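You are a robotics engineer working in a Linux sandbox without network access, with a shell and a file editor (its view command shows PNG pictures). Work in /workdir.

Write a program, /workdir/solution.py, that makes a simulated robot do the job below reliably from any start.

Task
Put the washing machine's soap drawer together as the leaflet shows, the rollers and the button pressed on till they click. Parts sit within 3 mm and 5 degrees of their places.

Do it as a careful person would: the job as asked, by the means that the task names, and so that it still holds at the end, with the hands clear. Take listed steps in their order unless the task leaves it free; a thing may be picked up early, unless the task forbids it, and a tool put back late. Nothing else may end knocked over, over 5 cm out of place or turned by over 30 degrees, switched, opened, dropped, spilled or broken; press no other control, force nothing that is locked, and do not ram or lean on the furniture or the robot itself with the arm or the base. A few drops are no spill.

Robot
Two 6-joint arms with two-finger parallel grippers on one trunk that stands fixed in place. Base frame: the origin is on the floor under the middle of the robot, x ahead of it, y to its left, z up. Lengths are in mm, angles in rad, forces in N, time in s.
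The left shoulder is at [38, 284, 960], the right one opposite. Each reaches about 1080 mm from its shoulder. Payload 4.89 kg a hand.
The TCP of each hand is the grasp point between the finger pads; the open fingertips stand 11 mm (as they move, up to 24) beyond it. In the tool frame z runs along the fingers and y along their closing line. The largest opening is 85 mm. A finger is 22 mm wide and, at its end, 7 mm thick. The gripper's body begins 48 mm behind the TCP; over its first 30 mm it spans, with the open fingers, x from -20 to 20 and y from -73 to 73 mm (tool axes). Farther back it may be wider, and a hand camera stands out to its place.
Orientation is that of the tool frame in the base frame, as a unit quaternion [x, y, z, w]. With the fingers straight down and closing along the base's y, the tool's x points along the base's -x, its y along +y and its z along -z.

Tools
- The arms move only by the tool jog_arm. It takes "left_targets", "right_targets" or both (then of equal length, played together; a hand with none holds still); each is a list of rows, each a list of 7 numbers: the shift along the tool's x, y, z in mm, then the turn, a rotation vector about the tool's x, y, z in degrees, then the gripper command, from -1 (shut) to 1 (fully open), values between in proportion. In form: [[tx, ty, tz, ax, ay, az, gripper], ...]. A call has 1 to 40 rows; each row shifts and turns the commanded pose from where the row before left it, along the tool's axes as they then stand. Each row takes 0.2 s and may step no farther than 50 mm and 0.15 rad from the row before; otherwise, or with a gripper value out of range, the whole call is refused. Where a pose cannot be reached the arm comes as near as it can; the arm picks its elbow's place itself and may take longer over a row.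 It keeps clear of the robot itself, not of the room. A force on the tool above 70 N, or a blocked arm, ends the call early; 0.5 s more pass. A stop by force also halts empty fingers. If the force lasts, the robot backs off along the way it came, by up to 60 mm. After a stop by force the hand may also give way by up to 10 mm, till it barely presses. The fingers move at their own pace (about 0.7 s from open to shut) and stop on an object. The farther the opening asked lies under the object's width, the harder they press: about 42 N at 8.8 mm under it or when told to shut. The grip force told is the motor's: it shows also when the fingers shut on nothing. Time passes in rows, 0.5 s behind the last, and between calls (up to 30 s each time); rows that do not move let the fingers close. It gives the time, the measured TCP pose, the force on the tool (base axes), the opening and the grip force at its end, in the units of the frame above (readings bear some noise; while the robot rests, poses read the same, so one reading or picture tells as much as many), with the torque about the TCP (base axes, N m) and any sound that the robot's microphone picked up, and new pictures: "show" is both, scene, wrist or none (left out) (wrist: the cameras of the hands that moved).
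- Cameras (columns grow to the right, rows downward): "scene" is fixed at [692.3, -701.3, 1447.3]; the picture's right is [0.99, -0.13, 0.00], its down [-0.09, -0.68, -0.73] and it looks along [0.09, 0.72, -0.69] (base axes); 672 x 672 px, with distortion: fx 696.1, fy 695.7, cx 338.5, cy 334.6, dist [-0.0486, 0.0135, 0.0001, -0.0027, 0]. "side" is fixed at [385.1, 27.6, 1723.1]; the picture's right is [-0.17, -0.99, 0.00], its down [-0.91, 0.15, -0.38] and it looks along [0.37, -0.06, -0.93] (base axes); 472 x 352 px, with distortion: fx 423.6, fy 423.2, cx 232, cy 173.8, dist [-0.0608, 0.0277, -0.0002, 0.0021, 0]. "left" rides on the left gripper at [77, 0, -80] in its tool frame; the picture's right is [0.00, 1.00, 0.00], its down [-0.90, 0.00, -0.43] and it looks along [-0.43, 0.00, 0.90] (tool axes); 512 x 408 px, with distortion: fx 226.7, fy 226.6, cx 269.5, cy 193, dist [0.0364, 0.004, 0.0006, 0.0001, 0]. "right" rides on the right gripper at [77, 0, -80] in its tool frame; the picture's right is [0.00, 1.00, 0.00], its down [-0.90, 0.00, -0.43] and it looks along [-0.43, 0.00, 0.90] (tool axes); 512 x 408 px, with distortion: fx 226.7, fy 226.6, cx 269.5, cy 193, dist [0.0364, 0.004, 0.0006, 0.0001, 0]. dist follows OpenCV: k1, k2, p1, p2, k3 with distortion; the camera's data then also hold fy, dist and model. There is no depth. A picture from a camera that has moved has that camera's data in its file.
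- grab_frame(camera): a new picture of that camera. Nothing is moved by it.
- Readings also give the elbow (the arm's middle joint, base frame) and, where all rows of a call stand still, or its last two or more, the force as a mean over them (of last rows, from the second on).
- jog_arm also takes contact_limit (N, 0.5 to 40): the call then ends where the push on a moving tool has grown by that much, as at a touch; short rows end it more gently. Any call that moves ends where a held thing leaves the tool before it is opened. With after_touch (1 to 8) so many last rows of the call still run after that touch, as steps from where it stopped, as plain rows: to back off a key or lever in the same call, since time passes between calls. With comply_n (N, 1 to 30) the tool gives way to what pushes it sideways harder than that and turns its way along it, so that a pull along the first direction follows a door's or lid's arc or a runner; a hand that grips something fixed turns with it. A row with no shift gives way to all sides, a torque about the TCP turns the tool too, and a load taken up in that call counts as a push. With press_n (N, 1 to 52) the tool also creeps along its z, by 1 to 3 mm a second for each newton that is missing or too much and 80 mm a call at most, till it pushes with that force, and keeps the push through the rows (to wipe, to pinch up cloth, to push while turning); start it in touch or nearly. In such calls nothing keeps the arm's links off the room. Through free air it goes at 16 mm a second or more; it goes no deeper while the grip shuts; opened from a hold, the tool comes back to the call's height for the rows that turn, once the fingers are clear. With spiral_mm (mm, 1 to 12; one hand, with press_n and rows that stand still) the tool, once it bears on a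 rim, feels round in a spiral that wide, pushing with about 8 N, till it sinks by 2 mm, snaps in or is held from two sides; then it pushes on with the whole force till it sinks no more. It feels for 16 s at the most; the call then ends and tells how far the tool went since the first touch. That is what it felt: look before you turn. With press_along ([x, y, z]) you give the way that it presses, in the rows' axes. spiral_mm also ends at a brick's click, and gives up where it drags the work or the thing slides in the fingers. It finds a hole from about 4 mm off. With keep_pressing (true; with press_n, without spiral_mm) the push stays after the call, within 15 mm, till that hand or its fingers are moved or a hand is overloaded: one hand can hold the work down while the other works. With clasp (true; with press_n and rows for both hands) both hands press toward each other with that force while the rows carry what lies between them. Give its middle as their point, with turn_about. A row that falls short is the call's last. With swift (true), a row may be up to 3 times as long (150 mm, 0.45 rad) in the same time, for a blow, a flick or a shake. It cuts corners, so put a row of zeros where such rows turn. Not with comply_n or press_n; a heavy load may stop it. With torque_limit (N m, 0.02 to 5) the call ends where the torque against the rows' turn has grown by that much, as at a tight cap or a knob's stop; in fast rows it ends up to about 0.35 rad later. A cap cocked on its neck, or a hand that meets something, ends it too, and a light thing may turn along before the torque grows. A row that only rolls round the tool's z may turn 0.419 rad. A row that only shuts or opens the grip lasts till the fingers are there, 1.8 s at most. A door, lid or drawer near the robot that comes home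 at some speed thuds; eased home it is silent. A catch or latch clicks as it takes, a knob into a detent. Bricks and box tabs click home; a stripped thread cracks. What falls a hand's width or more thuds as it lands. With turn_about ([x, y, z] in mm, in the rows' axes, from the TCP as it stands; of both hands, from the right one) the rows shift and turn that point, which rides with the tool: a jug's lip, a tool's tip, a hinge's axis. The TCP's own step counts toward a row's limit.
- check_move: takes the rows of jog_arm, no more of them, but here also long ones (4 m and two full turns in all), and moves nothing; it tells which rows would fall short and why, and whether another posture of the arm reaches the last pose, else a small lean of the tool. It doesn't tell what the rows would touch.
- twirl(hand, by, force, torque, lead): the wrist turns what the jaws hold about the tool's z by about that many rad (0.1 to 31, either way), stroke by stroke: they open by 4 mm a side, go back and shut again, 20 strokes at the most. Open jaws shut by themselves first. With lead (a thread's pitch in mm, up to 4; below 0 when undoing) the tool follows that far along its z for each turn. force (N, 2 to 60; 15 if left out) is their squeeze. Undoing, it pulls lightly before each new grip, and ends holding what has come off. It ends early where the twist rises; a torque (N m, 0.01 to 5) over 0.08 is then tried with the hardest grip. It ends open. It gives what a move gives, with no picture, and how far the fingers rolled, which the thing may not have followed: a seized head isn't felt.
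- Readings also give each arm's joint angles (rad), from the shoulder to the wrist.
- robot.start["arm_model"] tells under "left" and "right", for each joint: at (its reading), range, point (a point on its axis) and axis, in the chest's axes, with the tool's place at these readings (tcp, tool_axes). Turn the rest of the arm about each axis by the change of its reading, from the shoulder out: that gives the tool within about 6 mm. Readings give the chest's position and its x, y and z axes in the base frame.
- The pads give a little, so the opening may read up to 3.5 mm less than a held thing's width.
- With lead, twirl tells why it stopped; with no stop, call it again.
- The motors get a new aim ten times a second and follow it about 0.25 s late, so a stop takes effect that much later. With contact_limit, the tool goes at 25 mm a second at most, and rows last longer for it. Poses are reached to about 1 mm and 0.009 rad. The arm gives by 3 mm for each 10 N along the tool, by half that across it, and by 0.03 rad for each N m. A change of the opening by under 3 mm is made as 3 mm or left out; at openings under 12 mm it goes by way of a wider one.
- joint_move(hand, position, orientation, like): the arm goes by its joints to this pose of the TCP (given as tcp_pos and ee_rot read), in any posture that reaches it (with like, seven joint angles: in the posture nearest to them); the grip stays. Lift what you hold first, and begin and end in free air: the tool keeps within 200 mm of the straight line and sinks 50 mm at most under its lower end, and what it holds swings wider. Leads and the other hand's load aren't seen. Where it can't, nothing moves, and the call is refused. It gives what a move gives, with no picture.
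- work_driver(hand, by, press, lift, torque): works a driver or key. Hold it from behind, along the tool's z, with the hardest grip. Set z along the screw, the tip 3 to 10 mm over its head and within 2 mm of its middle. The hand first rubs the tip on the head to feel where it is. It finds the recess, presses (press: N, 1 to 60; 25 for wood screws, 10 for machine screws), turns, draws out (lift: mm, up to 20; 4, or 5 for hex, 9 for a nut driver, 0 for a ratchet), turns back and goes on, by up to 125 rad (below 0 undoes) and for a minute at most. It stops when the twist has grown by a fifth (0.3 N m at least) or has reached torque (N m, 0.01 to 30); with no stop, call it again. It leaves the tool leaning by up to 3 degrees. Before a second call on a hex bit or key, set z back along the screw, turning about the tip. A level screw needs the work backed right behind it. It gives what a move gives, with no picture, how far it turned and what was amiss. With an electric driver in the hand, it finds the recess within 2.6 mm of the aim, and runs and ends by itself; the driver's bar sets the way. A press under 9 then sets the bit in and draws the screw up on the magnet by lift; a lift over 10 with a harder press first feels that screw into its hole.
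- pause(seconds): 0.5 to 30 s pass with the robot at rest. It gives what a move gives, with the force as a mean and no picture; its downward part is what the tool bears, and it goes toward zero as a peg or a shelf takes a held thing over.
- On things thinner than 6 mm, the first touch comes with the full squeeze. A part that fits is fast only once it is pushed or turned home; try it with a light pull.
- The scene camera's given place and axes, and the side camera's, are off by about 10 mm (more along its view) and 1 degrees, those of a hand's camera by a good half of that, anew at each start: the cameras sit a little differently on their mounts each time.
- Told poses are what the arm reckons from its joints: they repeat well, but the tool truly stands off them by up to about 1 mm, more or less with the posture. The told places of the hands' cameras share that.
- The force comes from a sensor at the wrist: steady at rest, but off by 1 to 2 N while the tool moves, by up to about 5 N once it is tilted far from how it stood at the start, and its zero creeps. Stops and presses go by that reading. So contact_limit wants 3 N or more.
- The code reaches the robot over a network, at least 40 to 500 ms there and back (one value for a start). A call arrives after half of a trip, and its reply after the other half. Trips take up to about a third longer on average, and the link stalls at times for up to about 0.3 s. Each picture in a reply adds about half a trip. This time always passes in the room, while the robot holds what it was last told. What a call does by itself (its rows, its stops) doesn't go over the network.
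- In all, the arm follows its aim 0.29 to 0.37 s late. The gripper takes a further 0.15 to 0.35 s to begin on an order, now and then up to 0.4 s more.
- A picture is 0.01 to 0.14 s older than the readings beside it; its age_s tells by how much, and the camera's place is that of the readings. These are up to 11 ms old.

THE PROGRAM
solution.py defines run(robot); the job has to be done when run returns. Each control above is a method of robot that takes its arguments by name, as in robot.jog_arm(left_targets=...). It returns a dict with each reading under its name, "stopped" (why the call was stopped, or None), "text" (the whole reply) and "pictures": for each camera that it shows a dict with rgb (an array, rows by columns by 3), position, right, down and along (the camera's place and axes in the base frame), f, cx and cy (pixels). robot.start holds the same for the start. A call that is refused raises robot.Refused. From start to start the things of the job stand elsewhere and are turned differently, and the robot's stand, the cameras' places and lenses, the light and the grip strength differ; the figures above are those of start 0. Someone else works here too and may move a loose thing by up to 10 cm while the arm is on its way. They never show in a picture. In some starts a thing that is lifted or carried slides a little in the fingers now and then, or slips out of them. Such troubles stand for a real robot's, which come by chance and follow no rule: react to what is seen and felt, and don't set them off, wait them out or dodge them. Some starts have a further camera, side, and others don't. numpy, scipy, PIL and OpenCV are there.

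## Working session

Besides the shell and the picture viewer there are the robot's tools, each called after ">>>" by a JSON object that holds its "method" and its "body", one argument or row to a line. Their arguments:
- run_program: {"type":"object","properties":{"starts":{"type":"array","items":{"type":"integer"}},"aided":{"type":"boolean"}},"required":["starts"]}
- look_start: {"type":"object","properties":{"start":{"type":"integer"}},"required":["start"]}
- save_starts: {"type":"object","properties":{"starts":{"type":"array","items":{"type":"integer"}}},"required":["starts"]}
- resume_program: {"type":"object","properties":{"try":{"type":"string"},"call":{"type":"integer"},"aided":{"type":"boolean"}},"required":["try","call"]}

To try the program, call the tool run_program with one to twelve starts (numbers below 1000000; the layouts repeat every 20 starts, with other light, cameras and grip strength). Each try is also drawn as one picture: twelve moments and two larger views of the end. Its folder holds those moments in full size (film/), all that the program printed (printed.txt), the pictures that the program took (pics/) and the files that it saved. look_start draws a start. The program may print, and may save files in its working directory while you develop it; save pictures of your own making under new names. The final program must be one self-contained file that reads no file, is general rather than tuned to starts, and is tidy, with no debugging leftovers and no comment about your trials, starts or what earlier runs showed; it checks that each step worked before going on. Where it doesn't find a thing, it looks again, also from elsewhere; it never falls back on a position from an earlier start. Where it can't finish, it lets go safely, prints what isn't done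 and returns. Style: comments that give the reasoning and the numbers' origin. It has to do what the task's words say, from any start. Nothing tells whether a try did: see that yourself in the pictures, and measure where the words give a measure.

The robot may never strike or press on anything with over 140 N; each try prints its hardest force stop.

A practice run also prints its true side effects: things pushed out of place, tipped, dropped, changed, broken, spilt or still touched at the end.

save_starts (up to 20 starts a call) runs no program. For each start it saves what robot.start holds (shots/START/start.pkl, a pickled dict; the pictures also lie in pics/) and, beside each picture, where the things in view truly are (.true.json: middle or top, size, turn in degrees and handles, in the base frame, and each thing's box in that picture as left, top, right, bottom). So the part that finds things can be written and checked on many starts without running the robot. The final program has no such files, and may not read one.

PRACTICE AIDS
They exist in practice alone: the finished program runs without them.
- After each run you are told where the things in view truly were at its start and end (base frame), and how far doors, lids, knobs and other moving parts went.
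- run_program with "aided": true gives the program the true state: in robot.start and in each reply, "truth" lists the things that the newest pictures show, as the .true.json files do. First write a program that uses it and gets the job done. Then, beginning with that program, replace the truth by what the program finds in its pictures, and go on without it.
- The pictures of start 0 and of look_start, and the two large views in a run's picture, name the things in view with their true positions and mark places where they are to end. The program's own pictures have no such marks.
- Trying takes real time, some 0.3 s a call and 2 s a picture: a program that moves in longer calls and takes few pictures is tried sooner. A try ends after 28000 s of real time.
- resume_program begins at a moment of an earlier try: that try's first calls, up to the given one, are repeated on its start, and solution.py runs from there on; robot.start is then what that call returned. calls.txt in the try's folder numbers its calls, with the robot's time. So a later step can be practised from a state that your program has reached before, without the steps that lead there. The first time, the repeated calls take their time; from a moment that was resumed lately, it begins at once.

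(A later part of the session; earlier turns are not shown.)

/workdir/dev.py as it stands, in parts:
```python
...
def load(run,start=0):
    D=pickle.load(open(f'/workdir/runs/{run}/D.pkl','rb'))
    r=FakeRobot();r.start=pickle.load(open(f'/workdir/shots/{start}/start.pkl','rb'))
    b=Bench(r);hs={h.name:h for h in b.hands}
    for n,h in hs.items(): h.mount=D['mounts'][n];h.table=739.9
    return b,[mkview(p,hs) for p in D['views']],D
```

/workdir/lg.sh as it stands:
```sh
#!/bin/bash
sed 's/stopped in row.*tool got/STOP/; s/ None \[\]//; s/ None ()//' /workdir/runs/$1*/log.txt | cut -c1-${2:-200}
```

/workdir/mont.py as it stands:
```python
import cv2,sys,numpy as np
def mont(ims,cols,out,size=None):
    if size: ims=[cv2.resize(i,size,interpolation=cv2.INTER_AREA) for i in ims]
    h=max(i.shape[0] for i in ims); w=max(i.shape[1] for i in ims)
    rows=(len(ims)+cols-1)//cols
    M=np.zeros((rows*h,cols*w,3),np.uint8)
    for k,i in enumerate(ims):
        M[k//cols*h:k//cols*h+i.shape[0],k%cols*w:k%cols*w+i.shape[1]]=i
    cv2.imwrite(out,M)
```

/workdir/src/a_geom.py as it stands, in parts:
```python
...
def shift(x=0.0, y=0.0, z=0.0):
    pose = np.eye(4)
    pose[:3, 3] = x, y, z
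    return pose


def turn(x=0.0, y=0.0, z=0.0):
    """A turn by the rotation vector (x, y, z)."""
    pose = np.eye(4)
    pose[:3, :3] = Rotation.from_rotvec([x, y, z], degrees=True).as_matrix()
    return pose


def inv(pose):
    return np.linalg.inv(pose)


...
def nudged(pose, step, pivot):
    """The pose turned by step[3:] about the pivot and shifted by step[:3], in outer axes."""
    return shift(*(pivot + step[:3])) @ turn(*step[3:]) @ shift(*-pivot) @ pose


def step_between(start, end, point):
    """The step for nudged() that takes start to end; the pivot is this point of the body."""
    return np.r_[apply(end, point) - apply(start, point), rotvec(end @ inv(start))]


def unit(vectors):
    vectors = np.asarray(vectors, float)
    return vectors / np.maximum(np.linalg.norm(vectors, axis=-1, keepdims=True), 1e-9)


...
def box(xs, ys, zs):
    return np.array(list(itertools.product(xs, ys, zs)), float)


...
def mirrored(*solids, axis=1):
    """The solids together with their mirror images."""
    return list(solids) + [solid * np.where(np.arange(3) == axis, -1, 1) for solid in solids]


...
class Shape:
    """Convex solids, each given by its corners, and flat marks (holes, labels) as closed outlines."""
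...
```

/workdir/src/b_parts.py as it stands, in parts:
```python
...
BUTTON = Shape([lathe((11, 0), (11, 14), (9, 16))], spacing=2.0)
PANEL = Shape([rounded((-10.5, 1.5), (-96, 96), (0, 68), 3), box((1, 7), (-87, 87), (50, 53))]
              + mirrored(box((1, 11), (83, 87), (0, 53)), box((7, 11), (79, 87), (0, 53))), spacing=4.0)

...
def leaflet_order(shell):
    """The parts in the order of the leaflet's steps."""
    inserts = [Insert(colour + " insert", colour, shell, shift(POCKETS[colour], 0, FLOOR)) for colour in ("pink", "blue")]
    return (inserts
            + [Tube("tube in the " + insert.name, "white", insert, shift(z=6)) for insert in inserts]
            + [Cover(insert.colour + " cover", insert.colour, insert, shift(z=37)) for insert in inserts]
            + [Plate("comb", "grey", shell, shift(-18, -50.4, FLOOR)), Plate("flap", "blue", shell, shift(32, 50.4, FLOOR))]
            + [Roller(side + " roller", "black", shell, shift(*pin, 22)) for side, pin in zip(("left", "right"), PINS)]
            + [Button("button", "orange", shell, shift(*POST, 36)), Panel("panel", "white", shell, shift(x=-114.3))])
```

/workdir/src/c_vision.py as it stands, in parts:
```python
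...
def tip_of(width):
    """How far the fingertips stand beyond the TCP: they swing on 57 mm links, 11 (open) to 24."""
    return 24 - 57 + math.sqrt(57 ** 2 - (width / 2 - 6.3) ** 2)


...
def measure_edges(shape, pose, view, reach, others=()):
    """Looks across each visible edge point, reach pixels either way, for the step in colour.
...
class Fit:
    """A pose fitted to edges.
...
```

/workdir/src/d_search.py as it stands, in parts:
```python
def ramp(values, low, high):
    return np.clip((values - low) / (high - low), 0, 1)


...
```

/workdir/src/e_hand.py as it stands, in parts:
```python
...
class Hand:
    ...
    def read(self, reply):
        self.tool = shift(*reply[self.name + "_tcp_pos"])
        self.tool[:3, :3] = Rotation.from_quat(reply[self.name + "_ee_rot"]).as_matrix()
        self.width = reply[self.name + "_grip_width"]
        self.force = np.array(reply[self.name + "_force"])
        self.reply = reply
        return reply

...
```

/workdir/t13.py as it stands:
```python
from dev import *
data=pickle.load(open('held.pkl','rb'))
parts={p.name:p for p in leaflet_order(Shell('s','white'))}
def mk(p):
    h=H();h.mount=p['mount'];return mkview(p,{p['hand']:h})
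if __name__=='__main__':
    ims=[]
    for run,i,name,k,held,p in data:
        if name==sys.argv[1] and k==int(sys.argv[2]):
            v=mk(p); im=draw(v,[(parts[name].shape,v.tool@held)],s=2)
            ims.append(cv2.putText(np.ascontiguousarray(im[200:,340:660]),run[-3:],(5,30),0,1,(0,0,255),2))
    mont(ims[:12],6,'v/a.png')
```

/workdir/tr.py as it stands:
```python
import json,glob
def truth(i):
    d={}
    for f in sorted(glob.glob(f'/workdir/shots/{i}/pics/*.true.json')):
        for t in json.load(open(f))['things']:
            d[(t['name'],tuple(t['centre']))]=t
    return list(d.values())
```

View /workdir/v/a.png

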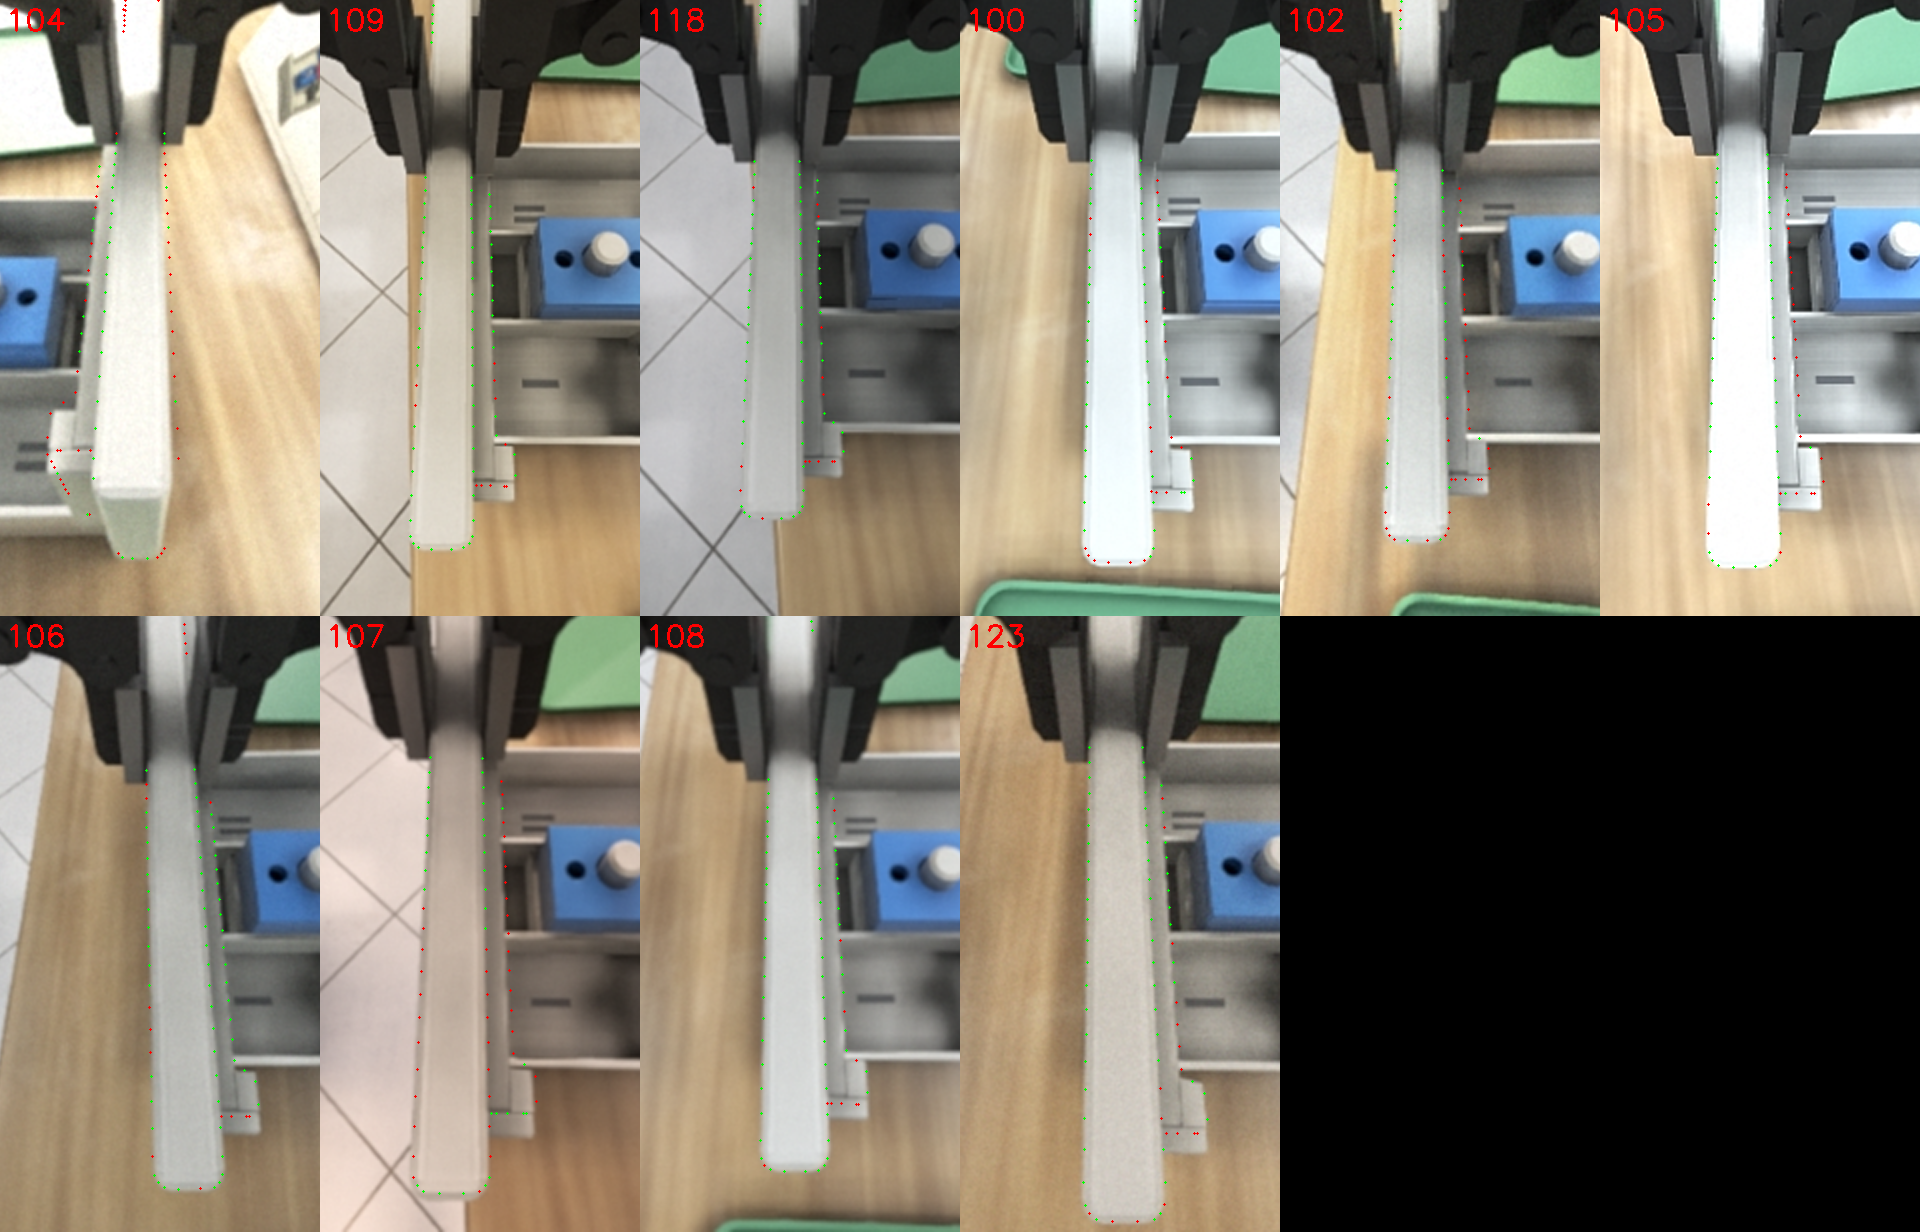

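```bash
cd /workdir && python - <<'E'
p='src/b_parts.py'
s=open(p).read()
s=s.replace("box((1, 7), (-87, 87), (50, 53))","box((1, 7), (-86, 86), (50, 53))").replace("mirrored(box((1, 11), (83, 87), (0, 53)), box((7, 11), (79, 87), (0, 53)))","mirrored(box((1, 11), (86, 90), (0, 53)), box((7, 11), (78.7, 86), (0, 53)))")
s=s.replace("insert, shift(z=37))","insert, shift(z=38))")
open(p,'w').write(s)
E
cat > t14.py <<'E'
from t13 import *
import collections
rng=np.random.default_rng(0)
def soft(shape,pose,v):
    pts,ac,miss,h=measure_edges(shape,pose,v,3)
    return float(np.mean(np.exp(-(miss/1.6)**2)*ramp(h,3,9))) if len(miss) else 0
def track(shape,held,v,sig):
    pads=np.array([0,0,tip_of(v.width)-4]); down=unit(-v.tool[2,:3]*[1,0,1]); axes=v.tool[:3,:3]@np.c_[np.cross(Y,down),Y,down]
    def fit_from(slide,pitch,sig):
        f=Fit(shape,v.tool@nudged(held,np.r_[slide*down,0,pitch,0],pads),[v],sig,(5,3,2),axes=axes); f.s=soft(shape,f.pose,v); return f
    f0=fit_from(0,0,sig)
    alts=[fit_from(s,p,(1,0.4,2,0.4,3,0.4)) for s in (0,4,8) for p in (-12,-6,0,6,12)]
    return f0,max(alts,key=lambda f:f.s)
res=collections.defaultdict(list)
for n,(run,i,name,k,held,p) in enumerate(data):
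    part=parts[name]
    if isinstance(part,Plate) or (n%3!=int(sys.argv[1]) and not isinstance(part,Panel)): continue
    v=mk(p); true=v.tool@held
    pads=np.array([0,0,tip_of(v.width)-4]); down=unit(-v.tool[2,:3]*[1,0,1])
    for slid in (0,1):
        sl,pi=(rng.uniform(2,7),rng.uniform(-8,8)) if slid else (0,0)
        belief=nudged(held,np.r_[-sl*down,0,pi,0],pads)
        f0,f1=track(part.shape,belief,v,(0.4,0.4,0.5,0.3,0.3,0.3))
        e=lambda f:step_between(held,inv(v.tool)@f.pose,np.zeros(3))[[0,1,2,4]]
        res[type(part).__name__,slid].append(np.r_[f0.s,f1.s-f0.s,e(f0),e(f1),sl,pi])
for k in sorted(res):
    r=np.array(res[k]); print(k,len(r),'s0',np.percentile(r[:,0],[0,50,100]),'gain',np.percentile(r[:,1],[0,10,50,90,100]),'\n    e0 mean',r[:,2:6].mean(0),'sd',r[:,2:6].std(0),'max',abs(r[:,2:6]).max(0),'\n    e1 med',np.median(abs(r[:,6:10]),0),'max',abs(r[:,6:10]).max(0))
E
time python t14.py 1
```

```text
('Button', 0) 10 s0 [0.79 0.91 0.95] gain [0.   0.01 0.01 0.02 0.03] 
    e0 mean [ 0.05  0.18  0.18 -0.05] sd [0.09 0.1  0.12 0.04] max [0.21 0.34 0.39 0.12] 
    e1 med [0.66 0.18 0.79 0.93] max [0.94 0.35 1.57 1.52]
('Button', 1) 10 s0 [0.22 0.35 0.7 ] gain [0.13 0.21 0.55 0.7  0.72] 
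    e0 mean [-0.4   0.06 -4.33 -1.25] sd [0.83 0.14 2.19 5.09] max [1.65 0.23 7.2  7.33] 
    e1 med [0.61 0.18 0.8  0.79] max [0.85 0.35 1.58 1.64]
('Cover', 0) 26 s0 [0.79 0.92 0.98] gain [-0.   -0.    0.    0.01  0.02] 
    e0 mean [ 0.11  0.12 -0.02 -0.07] sd [0.23 0.24 0.26 0.09] max [0.57 0.5  0.71 0.3 ] 
    e1 med [0.41 0.22 0.34 0.24] max [0.82 0.51 1.15 0.93]
('Cover', 1) 26 s0 [0.24 0.46 0.92] gain [0.03 0.17 0.47 0.58 0.62] 
    e0 mean [ 0.23  0.07 -4.4   0.  ] sd [1.18 0.2  1.94 4.83] max [2.33 0.48 7.03 7.79] 
    e1 med [0.31 0.23 0.34 0.23] max [0.72 0.51 0.77 0.82]
('Insert', 0) 28 s0 [0.6  0.93 0.96] gain [-0.    0.    0.    0.01  0.1 ] 
    e0 mean [-0.29  0.1   0.05 -0.22] sd [0.24 0.23 0.32 0.13] max [0.65 0.55 1.15 0.47] 
    e1 med [0.41 0.14 0.2  0.34] max [0.8  0.73 1.58 1.22]
('Insert', 1) 28 s0 [0.38 0.52 0.91] gain [0.02 0.05 0.39 0.52 0.57] 
    e0 mean [-0.27  0.13 -3.03 -0.4 ] sd [3.06 0.17 1.6  5.31] max [5.53 0.59 6.21 8.04] 
    e1 med [0.42 0.14 0.21 0.35] max [1.15 0.76 1.51 1.55]
('Panel', 0) 32 s0 [0.47 0.89 0.97] gain [-0.01  0.    0.01  0.05  0.19] 
    e0 mean [ 0.04  0.13  0.08 -0.12] sd [0.16 0.22 0.15 0.08] max [0.46 0.5  0.39 0.3 ] 
    e1 med [0.28 0.19 0.58 0.58] max [6.23 0.52 5.67 5.31]
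('Panel', 1) 32 s0 [0.37 0.63 0.9 ] gain [0.07 0.1  0.27 0.37 0.41] 
    e0 mean [ 1.78  0.24 -4.55  1.99] sd [4.   0.29 1.64 4.08] max [7.85 0.71 9.22 7.57] 
    e1 med [0.32 0.18 0.67 0.52] max [6.27 0.53 5.27 5.35]
('Roller', 0) 23 s0 [0.62 0.74 0.91] gain [-0.01  0.    0.01  0.04  0.08] 
    e0 mean [-0.04  0.09  0.02 -0.05] sd [0.28 0.16 0.38 0.03] max [1.18 0.33 1.53 0.1 ] 
    e1 med [0.63 0.15 0.65 0.87] max [1.58 0.33 2.31 3.06]
('Roller', 1) 23 s0 [0.17 0.33 0.72] gain [0.1  0.23 0.46 0.54 0.75] 
    e0 mean [ 0.11 -0.01 -4.49  0.92] sd [1.04 0.2  1.61 4.18] max [2.24 0.54 6.67 7.56] 
    e1 med [0.52 0.13 0.75 0.84] max [1.5  0.33 1.93 5.13]
('Tube', 0) 26 s0 [0.72 0.89 0.94] gain [0.   0.   0.01 0.02 0.04] 
    e0 mean [ 0.08  0.06  0.08 -0.04] sd [0.19 0.27 0.27 0.07] max [0.55 0.95 1.   0.2 ] 
    e1 med [0.48 0.24 0.89 0.16] max [1.68 1.05 2.61 0.51]
('Tube', 1) 26 s0 [0.27 0.54 0.69] gain [0.21 0.23 0.34 0.45 0.64] 
    e0 mean [ 0.47  0.06 -4.81  0.39] sd [3.92 0.26 1.57 4.97] max [6.95 0.48 7.21 7.92] 
    e1 med [0.36 0.24 0.6  0.14] max [1.88 1.   2.58 0.57]
real	1m12.135s
user	1m11.912s
sys	0m0.189s
```

```bash
cd /workdir && sed -n '/===== panel/,$p' runs/014_start104/log.txt | sed 's/stopped in row.*tool got/STOP/' | cut -c1-150; grep "find panel" runs/014_start104/log.txt; grep -h -A2 "===== panel" runs/01[46]*/log.txt | grep confirm | cut -c1-100; grep -h "confirm" runs/01[46]*/log.txt | sed 's/.*<//' | awk '{print $3}' | sort -n | awk '{a[NR]=$1} END{print a[1],a[2],a[3],a[int(NR/2)],a[NR-5],a[NR-4],a[NR-3],a[NR-2],a[NR-1],a[NR]}'
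```

```text
[108] ===== panel right 4.31 <-4.5 5.3 80.6 yaw -90.0 lean [-16.  -0.]>
[109] confirm 0.76 0.93 152 <868.42 -180.97 743.85 yaw -0.10 rv [0.01 0.02]>
[110] confirm 0.71 0.89 190 <868.43 -180.37 744.38 yaw -0.13 rv [0.01 0.02]>
[110] gripped 12.00 [0.2 0.  0.3] [-0.16  0.65  0.1   0.14  0.04  0.03]
[111] held 0.69 123 [ 1.98  0.25 -0.89 -0.07 -0.46  0.21] 12.00
[111] seat 1.04 0 (0 0)
[112] held 0.58 118 [ 0.77 -0.12  2.75  0.12 -1.95  0.13] 12.00
[112] shell 0.84 345 [-0.11 -0.2  -0.16 -0.01 -0.01  0.02]
[113] held 0.69 117 [ 0.17 -0.18  1.35  0.    0.04 -0.02] 12.00
[113] shell 0.82 299 [ 0.21  0.11  0.08  0.01 -0.01 -0.03]
[113] lowered True <-0.69 -1.19 6.27 yaw 0.03 rv [-0.38  0.05]> [-0.1  0.2 -2.1] STOP
[113]    push <865.8 40.6 831.1 yaw 80.0 lean [13.6 -2.5]> [-0.1  0.2 -2.1] 3 12.00
[113]    push <865.6 40.2 831.0 yaw 80.0 lean [13.7 -2.6]> [1.  0.2 2.1] 3 12.00
[113]    push <865.9 39.7 830.1 yaw 79.9 lean [13.6 -2.4]> [-0.6 -1.1  6. ] 3 12.00
[113]    push <866.1 39.8 828.4 yaw 79.9 lean [13.7 -2.6]> [ 1.3 -2.   7. ] 3 12.00
[113]    push <866.1 39.7 827.2 yaw 79.9 lean [13.6 -2.4]> [-1.1 -1.9  9.7] 3 12.00
[113]    push <866.0 39.7 827.2 yaw 80.0 lean [13.5 -2.7]> [ 0.8 -1.8 14. ] 3 12.00
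[113]    push <866.0 39.7 827.2 yaw 80.0 lean [13.5 -2.6]> [ 0.1  0.  17.1] 3 12.00
[113] pushed True <-1.18 -0.23 2.35 yaw 0.02 rv [-0.3   0.14]>
[115] shell 0.82 639 [-0.72  0.68 -0.04 -0.02 -0.02  0.23]
[115] inspect 0.82 0.99 327 [ 0.43 -0.62  0.8   1.17  0.78  0.1 ]
[115] checkpoint 311 end
[25] find panel ((0.69 0.85 0.97 767 <868.47 -180.21 744.57 yaw -0.09 rv [0.   0.01]>) (0.51 0.65 0.87 799 <868.34 -167.75 744.87 yaw 0.02 rv [-0.    0.02]>))
[109] confirm 0.76 0.93 152 <868.42 -180.97 743.85 yaw -0.10 rv [0.01 0.02]>
[110] confirm 0.71 0.89 190 <868.43 -180.37 744.38 yaw -0.13 rv [0.01 0.02]>
[117] confirm 0.62 0.98 158 <945.08 -275.80 744.02 yaw 2.38 rv [-0.01 -0.02]>
[118] confirm 0.61 0.93 185 <944.90 -276.59 745.02 yaw 2.42 rv [-0.01 -0.01]>
[116] confirm 0.70 0.97 160 <891.02 -272.68 742.70 yaw 2.48 rv [ 0.01 -0.01]>
[117] confirm 0.72 0.95 185 <890.99 -273.92 743.65 yaw 2.47 rv [ 0.01 -0.  ]>
[114] confirm 0.76 0.97 153 <817.46 -280.50 743.44 yaw -0.77 rv [-0.   -0.01]>
[115] confirm 0.72 0.95 181 <817.53 -280.74 744.50 yaw -0.69 rv [ 0.01 -0.  ]>
[103] confirm 0.71 0.96 159 <793.02 -280.03 742.61 yaw -2.24 rv [-0.   -0.03]>
[104] confirm 0.70 0.95 185 <793.08 -281.49 744.47 yaw -2.18 rv [ 0.   -0.03]>
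[112] confirm 0.76 0.97 155 <787.66 -341.05 743.04 yaw -5.81 rv [ 0.   -0.02]>
[113] confirm 0.69 0.94 183 <787.50 -341.70 743.85 yaw -5.78 rv [ 0.01 -0.01]>
[111] confirm 0.64 0.94 174 <840.59 -217.88 742.73 yaw 4.73 rv [-0.01 -0.04]>
[112] confirm 0.62 0.93 193 <840.66 -219.57 744.19 yaw 4.84 rv [-0.   -0.07]>
[114] confirm 0.73 0.91 155 <807.81 -235.31 743.21 yaw -1.85 rv [-0.01  0.  ]>
[115] confirm 0.70 0.87 183 <807.83 -236.02 743.74 yaw -1.80 rv [-0.01  0.  ]>
[113] confirm 0.62 0.96 158 <818.18 -180.33 744.50 yaw -0.07 rv [ 0. -0.]>
[114] confirm 0.59 0.93 182 <818.30 -180.29 744.16 yaw -0.03 rv [ 0.01 -0.  ]>
[120] confirm 0.69 0.98 149 <837.22 -217.71 742.45 yaw 10.77 rv [-0.   -0.01]>
[121] confirm 0.60 0.94 180 <837.44 -218.47 743.68 yaw 10.82 rv [-0.   -0.01]>
738.77 739.10 739.22 744.00 746.77 746.86 747.01 747.01 747.19 747.41
```

```bash
cd /workdir && cat > t15.py <<'E'
from dev import *
b,views,D=load('016_start101',1)
vs=[views[k] for k in (79,80,83,87)]
pose=shift(757.9,-180.3,743.9)@turn(z=-3.8)
best=[]
for L in (12,13,14,15,16,17,18):
  for Hh in (10,12,14,16,18,20):
    for g,t in ((2.5,3),(3,3),(2.5,2),(3,2)):
        sh=Shape(mirrored(box((g,g+t),(-L,L),(0,Hh)),axis=0),sharp_foot=False)
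        f=Fit(sh,pose,vs,(.7,.7,.2,.05,.05,.5),(2,)); best.append((f.quality,L,Hh,g,t))
print(sorted(best)[::-1][:6])
E
python t15.py; cat t6.py
```

```text
[(0.9299610894941635, 15, 14, 3, 3), (0.9121338912133892, 14, 14, 3, 3), (0.8577405857740585, 14, 16, 3, 3), (0.8404669260700389, 15, 16, 3, 3), (0.8364312267657993, 16, 14, 3, 3), (0.8061674008810573, 13, 14, 3, 3)]
from dev import *
from tr import truth
def scene(i):
    r=FakeRobot();r.start=pickle.load(open(f'/workdir/shots/{i}/start.pkl','rb'));b=Job(r);T=truth(i)
    def pose(t,shape): return shift(*t['centre'])@turn(z=t['yaw']+90)@shift(*-shape.middle)
    get=lambda w:[t for t in T if all(x in t['name'] for x in w.split())]
    b.shell.pose=pose(get('shell')[0],SHELL)
    for n,s in (('cup',tray(120,100)),('panel tray',tray(110,110))):
        for t in get(n): b.trays.append((s,shift(*t['centre'][:2],740)@turn(z=t['yaw']+90)))
    for p,w,k in zip(b.parts,['pink insert','blue insert','tube','tube','pink cover','blue cover','comb','flap','roller','roller','button','front panel'],[0,0,0,1,0,0,0,0,0,1,0,0]):
        p.pose=pose(get(w)[k],p.shape)
        if p.shape is COVER: p.pose[2,3]+=.5
    return b
if __name__=='__main__':
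  for i in map(int,sys.argv[1:]):
    b=scene(i);t0=time.time();s=''
    plans=[plan_move(b,p,p.home) for p in b.parts if p.clicks]
    if not all(p and p.cost<6 for p in plans):
        goal=shift(-40)@b.shell.pose;pl=plan_move(b,b.shell,goal);s+=' DRAW %s'%(pl and (pl.hand.name,round(pl.cost,1)),);b.shell.pose=goal
    for p in b.parts:
        pl=plan_move(b,p,p.home,p.spare)
        if pl is None: s+=' | %s NONE'%p.name
        else: s+=' | %s%s p%.0f c%.1f'%(type(p).__name__[:2],pl.hand.name[0].upper(),np.linalg.norm(lean_of(pl.grasp)),pl.cost)
        p.pose=p.home;p.fitted=True
        a,h=plan_press(b,p)
        s+=' P:NONE' if a is None else ' P:%s%.1f'%(a.hand.name[0],a.cost)
        if h: s+=' H%.1f x%.0f d%.0f'%(h.cost,h.grasp[0,3],arms_apart((a.hand,p.home@a.turn@a.grasp),(h.hand,b.shell.pose@h.grasp)))
    print(i,'%.0fs'%(time.time()-t0),s,flush=True)
```

```bash
cd /workdir && wc -l src/*.py && cat mk.sh && cat src/a_geom.py src/b_parts.py
```

```text
  180 src/a_geom.py
  131 src/b_parts.py
  154 src/c_vision.py
  172 src/d_search.py
  185 src/e_hand.py
  232 src/f_bench.py
  146 src/g_plan.py
  326 src/h_job.py
 1526 total
#!/bin/bash
cat /workdir/src/*.py "$@" > /workdir/solution.py
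import collections
import itertools
import math

import cv2
import numpy as np
from scipy.optimize import least_squares
from scipy.spatial import ConvexHull
from scipy.spatial.transform import Rotation

# ---------------------------------------------------------------------------
# Poses are 4 x 4 matrices; lengths are in mm and angles in degrees.
# ---------------------------------------------------------------------------

UP = np.array([0.0, 0.0, 1.0])


def shift(x=0.0, y=0.0, z=0.0):
    pose = np.eye(4)
    pose[:3, 3] = x, y, z
    return pose


def turn(x=0.0, y=0.0, z=0.0):
    """A turn by the rotation vector (x, y, z)."""
    pose = np.eye(4)
    pose[:3, :3] = Rotation.from_rotvec([x, y, z], degrees=True).as_matrix()
    return pose


def inv(pose):
    return np.linalg.inv(pose)


def apply(pose, points):
    return np.asarray(points, float) @ pose[:3, :3].T + pose[:3, 3]


def rotvec(matrix):
    return Rotation.from_matrix(matrix[:3, :3]).as_rotvec(degrees=True)


def yaw_of(pose):
    return math.degrees(math.atan2(pose[1, 0] - pose[0, 1], pose[0, 0] + pose[1, 1]))


def tilt_of(pose):
    return math.degrees(math.acos(np.clip(pose[2, 2], -1, 1)))


def nudged(pose, step, pivot):
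    """The pose turned by step[3:] about the pivot and shifted by step[:3], in outer axes."""
    return shift(*(pivot + step[:3])) @ turn(*step[3:]) @ shift(*-pivot) @ pose


def step_between(start, end, point):
    """The step for nudged() that takes start to end; the pivot is this point of the body."""
    return np.r_[apply(end, point) - apply(start, point), rotvec(end @ inv(start))]


def unit(vectors):
    vectors = np.asarray(vectors, float)
    return vectors / np.maximum(np.linalg.norm(vectors, axis=-1, keepdims=True), 1e-9)


# ---------------------------------------------------------------------------
# Shapes: unions of convex solids, with points sampled along their edges
# ---------------------------------------------------------------------------

def box(xs, ys, zs):
    return np.array(list(itertools.product(xs, ys, zs)), float)


def ring(radius, z, x=0.0, y=0.0, count=32):
    angles = np.arange(count) * 2 * np.pi / count
    return np.c_[x + radius * np.cos(angles), y + radius * np.sin(angles), np.full(count, z)]


def lathe(*profile, x=0.0, y=0.0, count=32):
    """An upright round solid through these (radius, height) pairs."""
    return np.vstack([ring(radius, z, x, y, count) for radius, z in profile])


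def rounded(xs, ys, zs, radius):
    """A box with rounded edges."""
    angles = np.radians(np.arange(-78.75, 90, 22.5))
    ball = apply(turn(z=11.25), lathe(*zip(np.cos(angles), np.sin(angles)), count=16))
    core = box(*[(low + radius, high - radius) for low, high in (xs, ys, zs)])
    return (core[:, None] + ball * radius / ball.max(0)).reshape(-1, 3)


def rectangle(xs, ys, z):
    return np.array([[xs[0], ys[0], z], [xs[1], ys[0], z], [xs[1], ys[1], z], [xs[0], ys[1], z]], float)


def mirrored(*solids, axis=1):
    """The solids together with their mirror images."""
    return list(solids) + [solid * np.where(np.arange(3) == axis, -1, 1) for solid in solids]


def along(start, end, spacing):
    count = max(1, round(np.linalg.norm(end - start) / spacing))
    return start + (np.arange(count)[:, None] + 0.5) / count * (end - start)


class Shape:
    """Convex solids, each given by its corners, and flat marks (holes, labels) as closed outlines."""

    def __init__(self, solids, marks=(), spacing=2.5, sharp_foot=True):
        hulls = [ConvexHull(corners) for corners in solids]
        self.planes = [np.unique(hull.equations.round(5), axis=0) for hull in hulls]
        self.corners = np.vstack(solids)
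        self.middle = (self.corners.min(0) + self.corners.max(0)) / 2
        self.radius = np.linalg.norm(self.corners - self.middle, axis=1).max()
        edges, skin = [], []
        for hull in hulls:
            for facet, neighbours in enumerate(hull.neighbors):
                corners, normal = hull.points[hull.simplices[facet]], hull.equations[facet, :3]
                skin += self._cover(corners, normal, 2 * spacing)
                for opposite, other in enumerate(neighbours):
                    other_normal = hull.equations[other, :3]
                    if other > facet and normal @ other_normal < 0.9999:
                        start, end = np.delete(corners, opposite, 0)
                        edges += [(point, unit(end - start), normal, other_normal)
                                  for point in along(start, end, spacing)]
        # Where solids join there is no edge to see: a real one has air on three sides.
        edges = np.array(edges)
        point, first, second = edges[:, 0], edges[:, 2], edges[:, 3]
        out, across = unit(first + second), unit(first - second)
        for side in (out, out + 0.3 * across, out - 0.3 * across, across + 0.05 * out, -across + 0.05 * out):
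            edges[self.depth(point + 0.3 * side) > -0.001] = np.nan
        edges = list(edges[np.isfinite(edges).all((1, 2)) & (sharp_foot | (edges[:, 0, 2] > 0.1))])
        for outline, normal in marks:
            for start, end in zip(outline, np.roll(outline, -1, 0)):
                edges += [(point, unit(end - start), normal, normal) for point in along(start, end, spacing)]
        self.points, self.tangents, self.first, self.second = np.array(edges, float).transpose(1, 0, 2)
        bend = (self.first * self.second).sum(1)
        self.is_mark = bend > 0.9999
        self.is_smooth = (bend > 0.85) & ~self.is_mark  # facets of a round face show only in outline
        skin = np.array(skin)
        skin = skin[self.depth(skin[:, 0] + 0.3 * skin[:, 1]) < 0]
        self.skin, self.skin_normals = skin[:, 0], skin[:, 1]

    @staticmethod
    def _cover(corners, normal, spacing):
        """Points spread evenly over a triangle (by a low-discrepancy sequence), with its normal."""
        sides = corners[1:] - corners[0]
        count = max(1, round(np.linalg.norm(np.cross(*sides)) / 2 / spacing ** 2))
        shares = (0.33 + np.arange(count)[:, None] * [0.7549, 0.5698]) % 1
        shares = np.where(shares.sum(1, keepdims=True) > 1, 1 - shares, shares)
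        return [(corners[0] + share @ sides, normal) for share in shares]

    def depth(self, points):
        """How deep each point lies in the shape; below zero, about how far off it is."""
        return np.max([-(points @ planes[:, :3].T + planes[:, 3]).max(1) for planes in self.planes], 0)

    def hides(self, eye, points, grow=-0.15):
        """Which lines of sight pass through the shape, made fatter by grow."""
        hidden = np.zeros(len(points), bool)
        for planes in self.planes:
            at_eye = planes[:, :3] @ eye + planes[:, 3] - grow
            slope = (points - eye) @ planes[:, :3].T
            crossing = -at_eye / np.where(np.abs(slope) < 1e-9, 1e-9, slope)
            enters = np.where(slope <= -1e-9, crossing, 0).max(1)
            leaves = np.where(slope > -1e-9, crossing, 1).min(1)
            hidden |= np.maximum(enters, 0) < np.minimum(leaves, 1)
        return hidden

    def edges_seen(self, eye):
        """Indices of the edge points that show from this place in the shape's own frame."""
        sight = unit(eye - self.points)
        first, second = (sight * self.first).sum(1), (sight * self.second).sum(1)
        facing = np.where(self.is_smooth, first * second < 0, np.maximum(first, second) > 0.03)
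        chosen = np.flatnonzero(facing & (np.abs((sight * self.tangents).sum(1)) < 0.97))
        return chosen[~self.hides(eye, self.points[chosen])]

    def skin_seen(self, eye):
        chosen = np.flatnonzero((unit(eye - self.skin) * self.skin_normals).sum(1) > 0.2)
        return self.skin[chosen[~self.hides(eye, self.skin[chosen])]]


# ---------------------------------------------------------------------------
# The kit. Sizes were measured in close pictures from the hand cameras. Each frame has its
# origin in the middle of the foot; once assembled, all have x from the drawer's front to its
# rear, y to the left and z up.
# ---------------------------------------------------------------------------

TABLE = 740.0                               # rough height of the bench; each hand measures it anew
FLOOR = 4.0                                 # thickness of the shell's floor and of the trays
POCKETS = {"blue": -50.0, "pink": 36.0}     # x of the pockets with the coloured labels
PINS = ((93.0, 92.0), (93.0, -92.0))        # the rollers' pins
POST = (90.0, 0.0)                          # the button's pin

SHELL = Shape(
    [box((-112, -108), (-82, 82), (0, 50)), box((-108, 112), (-78, 78), (0, FLOOR)),
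     box((109, 112), (-78, 78), (0, 40)), lathe((8, 0), (8, 36), x=POST[0]),
     lathe((4, 36), (4, 44.5), x=POST[0], count=16)]
    + mirrored(box((-108, 112), (75, 78), (0, 40)), box((-108, 112), (22.8, 25.8), (0, 34)),
               box((82, 104), (78, 102), (17, 22)), lathe((4, 22), (4, 33.3), x=93, y=92, count=16))
    + [box((x + side * 28.8, x + side * 31.8), (-23, 23), (0, 26)) for x in POCKETS.values() for side in (-1, 1)],
    marks=[(rectangle((x - 22, x + 22), (-17, 17), FLOOR + 0.3), UP) for x in POCKETS.values()],
    spacing=4.0, sharp_foot=False)
INSERT = Shape([box((-28, 28), (-22, 22), (0, 3)), lathe((4, 0), (4, 33), (3, 34), count=16)]
               + mirrored(box((-28, 28), (19, 22), (0, 44))) + mirrored(box((25, 28), (-22, 22), (0, 44)), axis=0))
TUBE = Shape([lathe((8, 0), (8, 58), (6, 60))], spacing=2.0)
COVER = Shape([box((-28, 28), (-22, 22), (7, 13)), box((-24.5, 24.5), (-18.5, 18.5), (0, 7))],
              marks=[(ring(9, 13, count=24), UP), (ring(4.5, 13, 17.5, count=12), UP),
                     (ring(4.5, 13, -17.5, count=12), UP)])
PLATE = Shape([box((-2, 2), (-24, 24), (0, 36)), box((-2, 2), (-11, 11), (0, 56))], spacing=2.0)
ROLLER = Shape([lathe((8.9, 0), (8.9, 13), (7, 15))], spacing=2.0)
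BUTTON = Shape([lathe((11, 0), (11, 14), (9, 16))], spacing=2.0)
PANEL = Shape([rounded((-10.5, 1.5), (-96, 96), (0, 68), 3), box((1, 7), (-86, 86), (50, 53))]
              + mirrored(box((1, 11), (86, 90), (0, 53)), box((7, 11), (78.7, 86), (0, 53))), spacing=4.0)


def tray(x, y):
    """A tray with these half sizes; its rim is 3 mm thick and 12 mm high."""
    return Shape([box((-x, x), (-y, y), (0, FLOOR))] + mirrored(box((-x, x), (y - 3, y), (0, 12)))
                 + mirrored(box((x - 3, x), (-y, y), (0, 12)), axis=0), spacing=20.0)


X, Y = np.eye(3)[:2]
ROUND = 24  # the fold of round things


class Thing:
    """Something on the bench.

    fold: it looks the same after any of so many equal turns about its z.
    pinches: where it can be held, as (point, closing direction, width).
    """
    shape, fold, pinches = None, 1, ()

    def __init__(self, name, colour):
        self.name, self.colour = name, colour
        self.turns = [turn(z=360 * k / self.fold) for k in range(self.fold)]
        self.pose = None


class Shell(Thing):
    shape, pinches = SHELL, [((-110, 0, 50), X, 4)]


class Part(Thing):
    """A part that goes straight down onto its seat, a pose in its host's frame.

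    Heights above the seat: at 'entry' its foot is level with the first thing it has to pass, below
    'guided' it is past every rim that it could stand on, and from 'spare' down it may be let go.
    probe, firm: the pushes (N) with which it is tried above 'guided', and driven in below. The
    fingers' friction passes on no more than the latter.
    presses: where the fingertips can press on it, as (point, closing direction, opening).
    """
    entry = guided = spare = 0
    probe, firm, presses, clicks = 9, 16, (), False

    def __init__(self, name, colour, host, seat):
        super().__init__(name, colour)
        self.host, self.seat = host, seat
        self.fitted = self.clicked = False

    @property
    def home(self):
        return self.host.pose @ self.seat


class Insert(Part):
    shape, fold, entry, guided, spare, probe, firm = INSERT, 2, 30, 20.5, 10, 20, 27
    pinches = [((0, 0, 38), Y, 44), ((0, 0, 38), X, 56)]
    presses = [((0, 0, 44), Y, 34), ((0, 0, 44), X, 46)]


class Tube(Part):
    shape, fold, entry, guided, spare = TUBE, ROUND, 38, 24, 15
    pinches, presses = [((0, 0, 54), Y, 16)], [((0, 0, 60), Y, 0)]


class Cover(Part):
    shape, fold, entry, guided, spare = COVER, 2, 29, 5.5, 5
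    pinches = [((0, 0, 10), Y, 44), ((0, 0, 10), X, 56)]
    presses = [((0, 0, 13), Y, 26), ((0, 0, 13), X, 34)]


class Plate(Part):
    shape, fold, entry, guided, spare = PLATE, 2, 36, 22, 10
    pinches, presses = [((0, 0, 50), X, 4)], [((0, 0, 56), Y, 0), ((0, 0, 56), X, 0)]


class Roller(Part):
    shape, fold, entry, guided, clicks = ROLLER, ROUND, 12, 8, True
    pinches, presses = [((0, 0, 10), Y, 18)], [((0, 0, 15), Y, 0)]


class Button(Part):
    shape, fold, entry, guided, clicks = BUTTON, ROUND, 9, 5.5, True
    pinches, presses = [((0, 0, 10), Y, 22)], [((0, 0, 16), Y, 0)]


class Panel(Part):
    shape, entry, guided, spare = PANEL, 50, 45, 10
    pinches, presses = [((-4.5, 0, 62), X, 12)], [((-4.5, 0, 68), Y, 0), ((-4.5, 0, 68), X, 0)]


def leaflet_order(shell):
    """The parts in the order of the leaflet's steps."""
    inserts = [Insert(colour + " insert", colour, shell, shift(POCKETS[colour], 0, FLOOR)) for colour in ("pink", "blue")]
    return (inserts
            + [Tube("tube in the " + insert.name, "white", insert, shift(z=6)) for insert in inserts]
            + [Cover(insert.colour + " cover", insert.colour, insert, shift(z=38)) for insert in inserts]
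            + [Plate("comb", "grey", shell, shift(-18, -50.4, FLOOR)), Plate("flap", "blue", shell, shift(32, 50.4, FLOOR))]
            + [Roller(side + " roller", "black", shell, shift(*pin, 22)) for side, pin in zip(("left", "right"), PINS)]
            + [Button("button", "orange", shell, shift(*POST, 36)), Panel("panel", "white", shell, shift(x=-114.3))])
```

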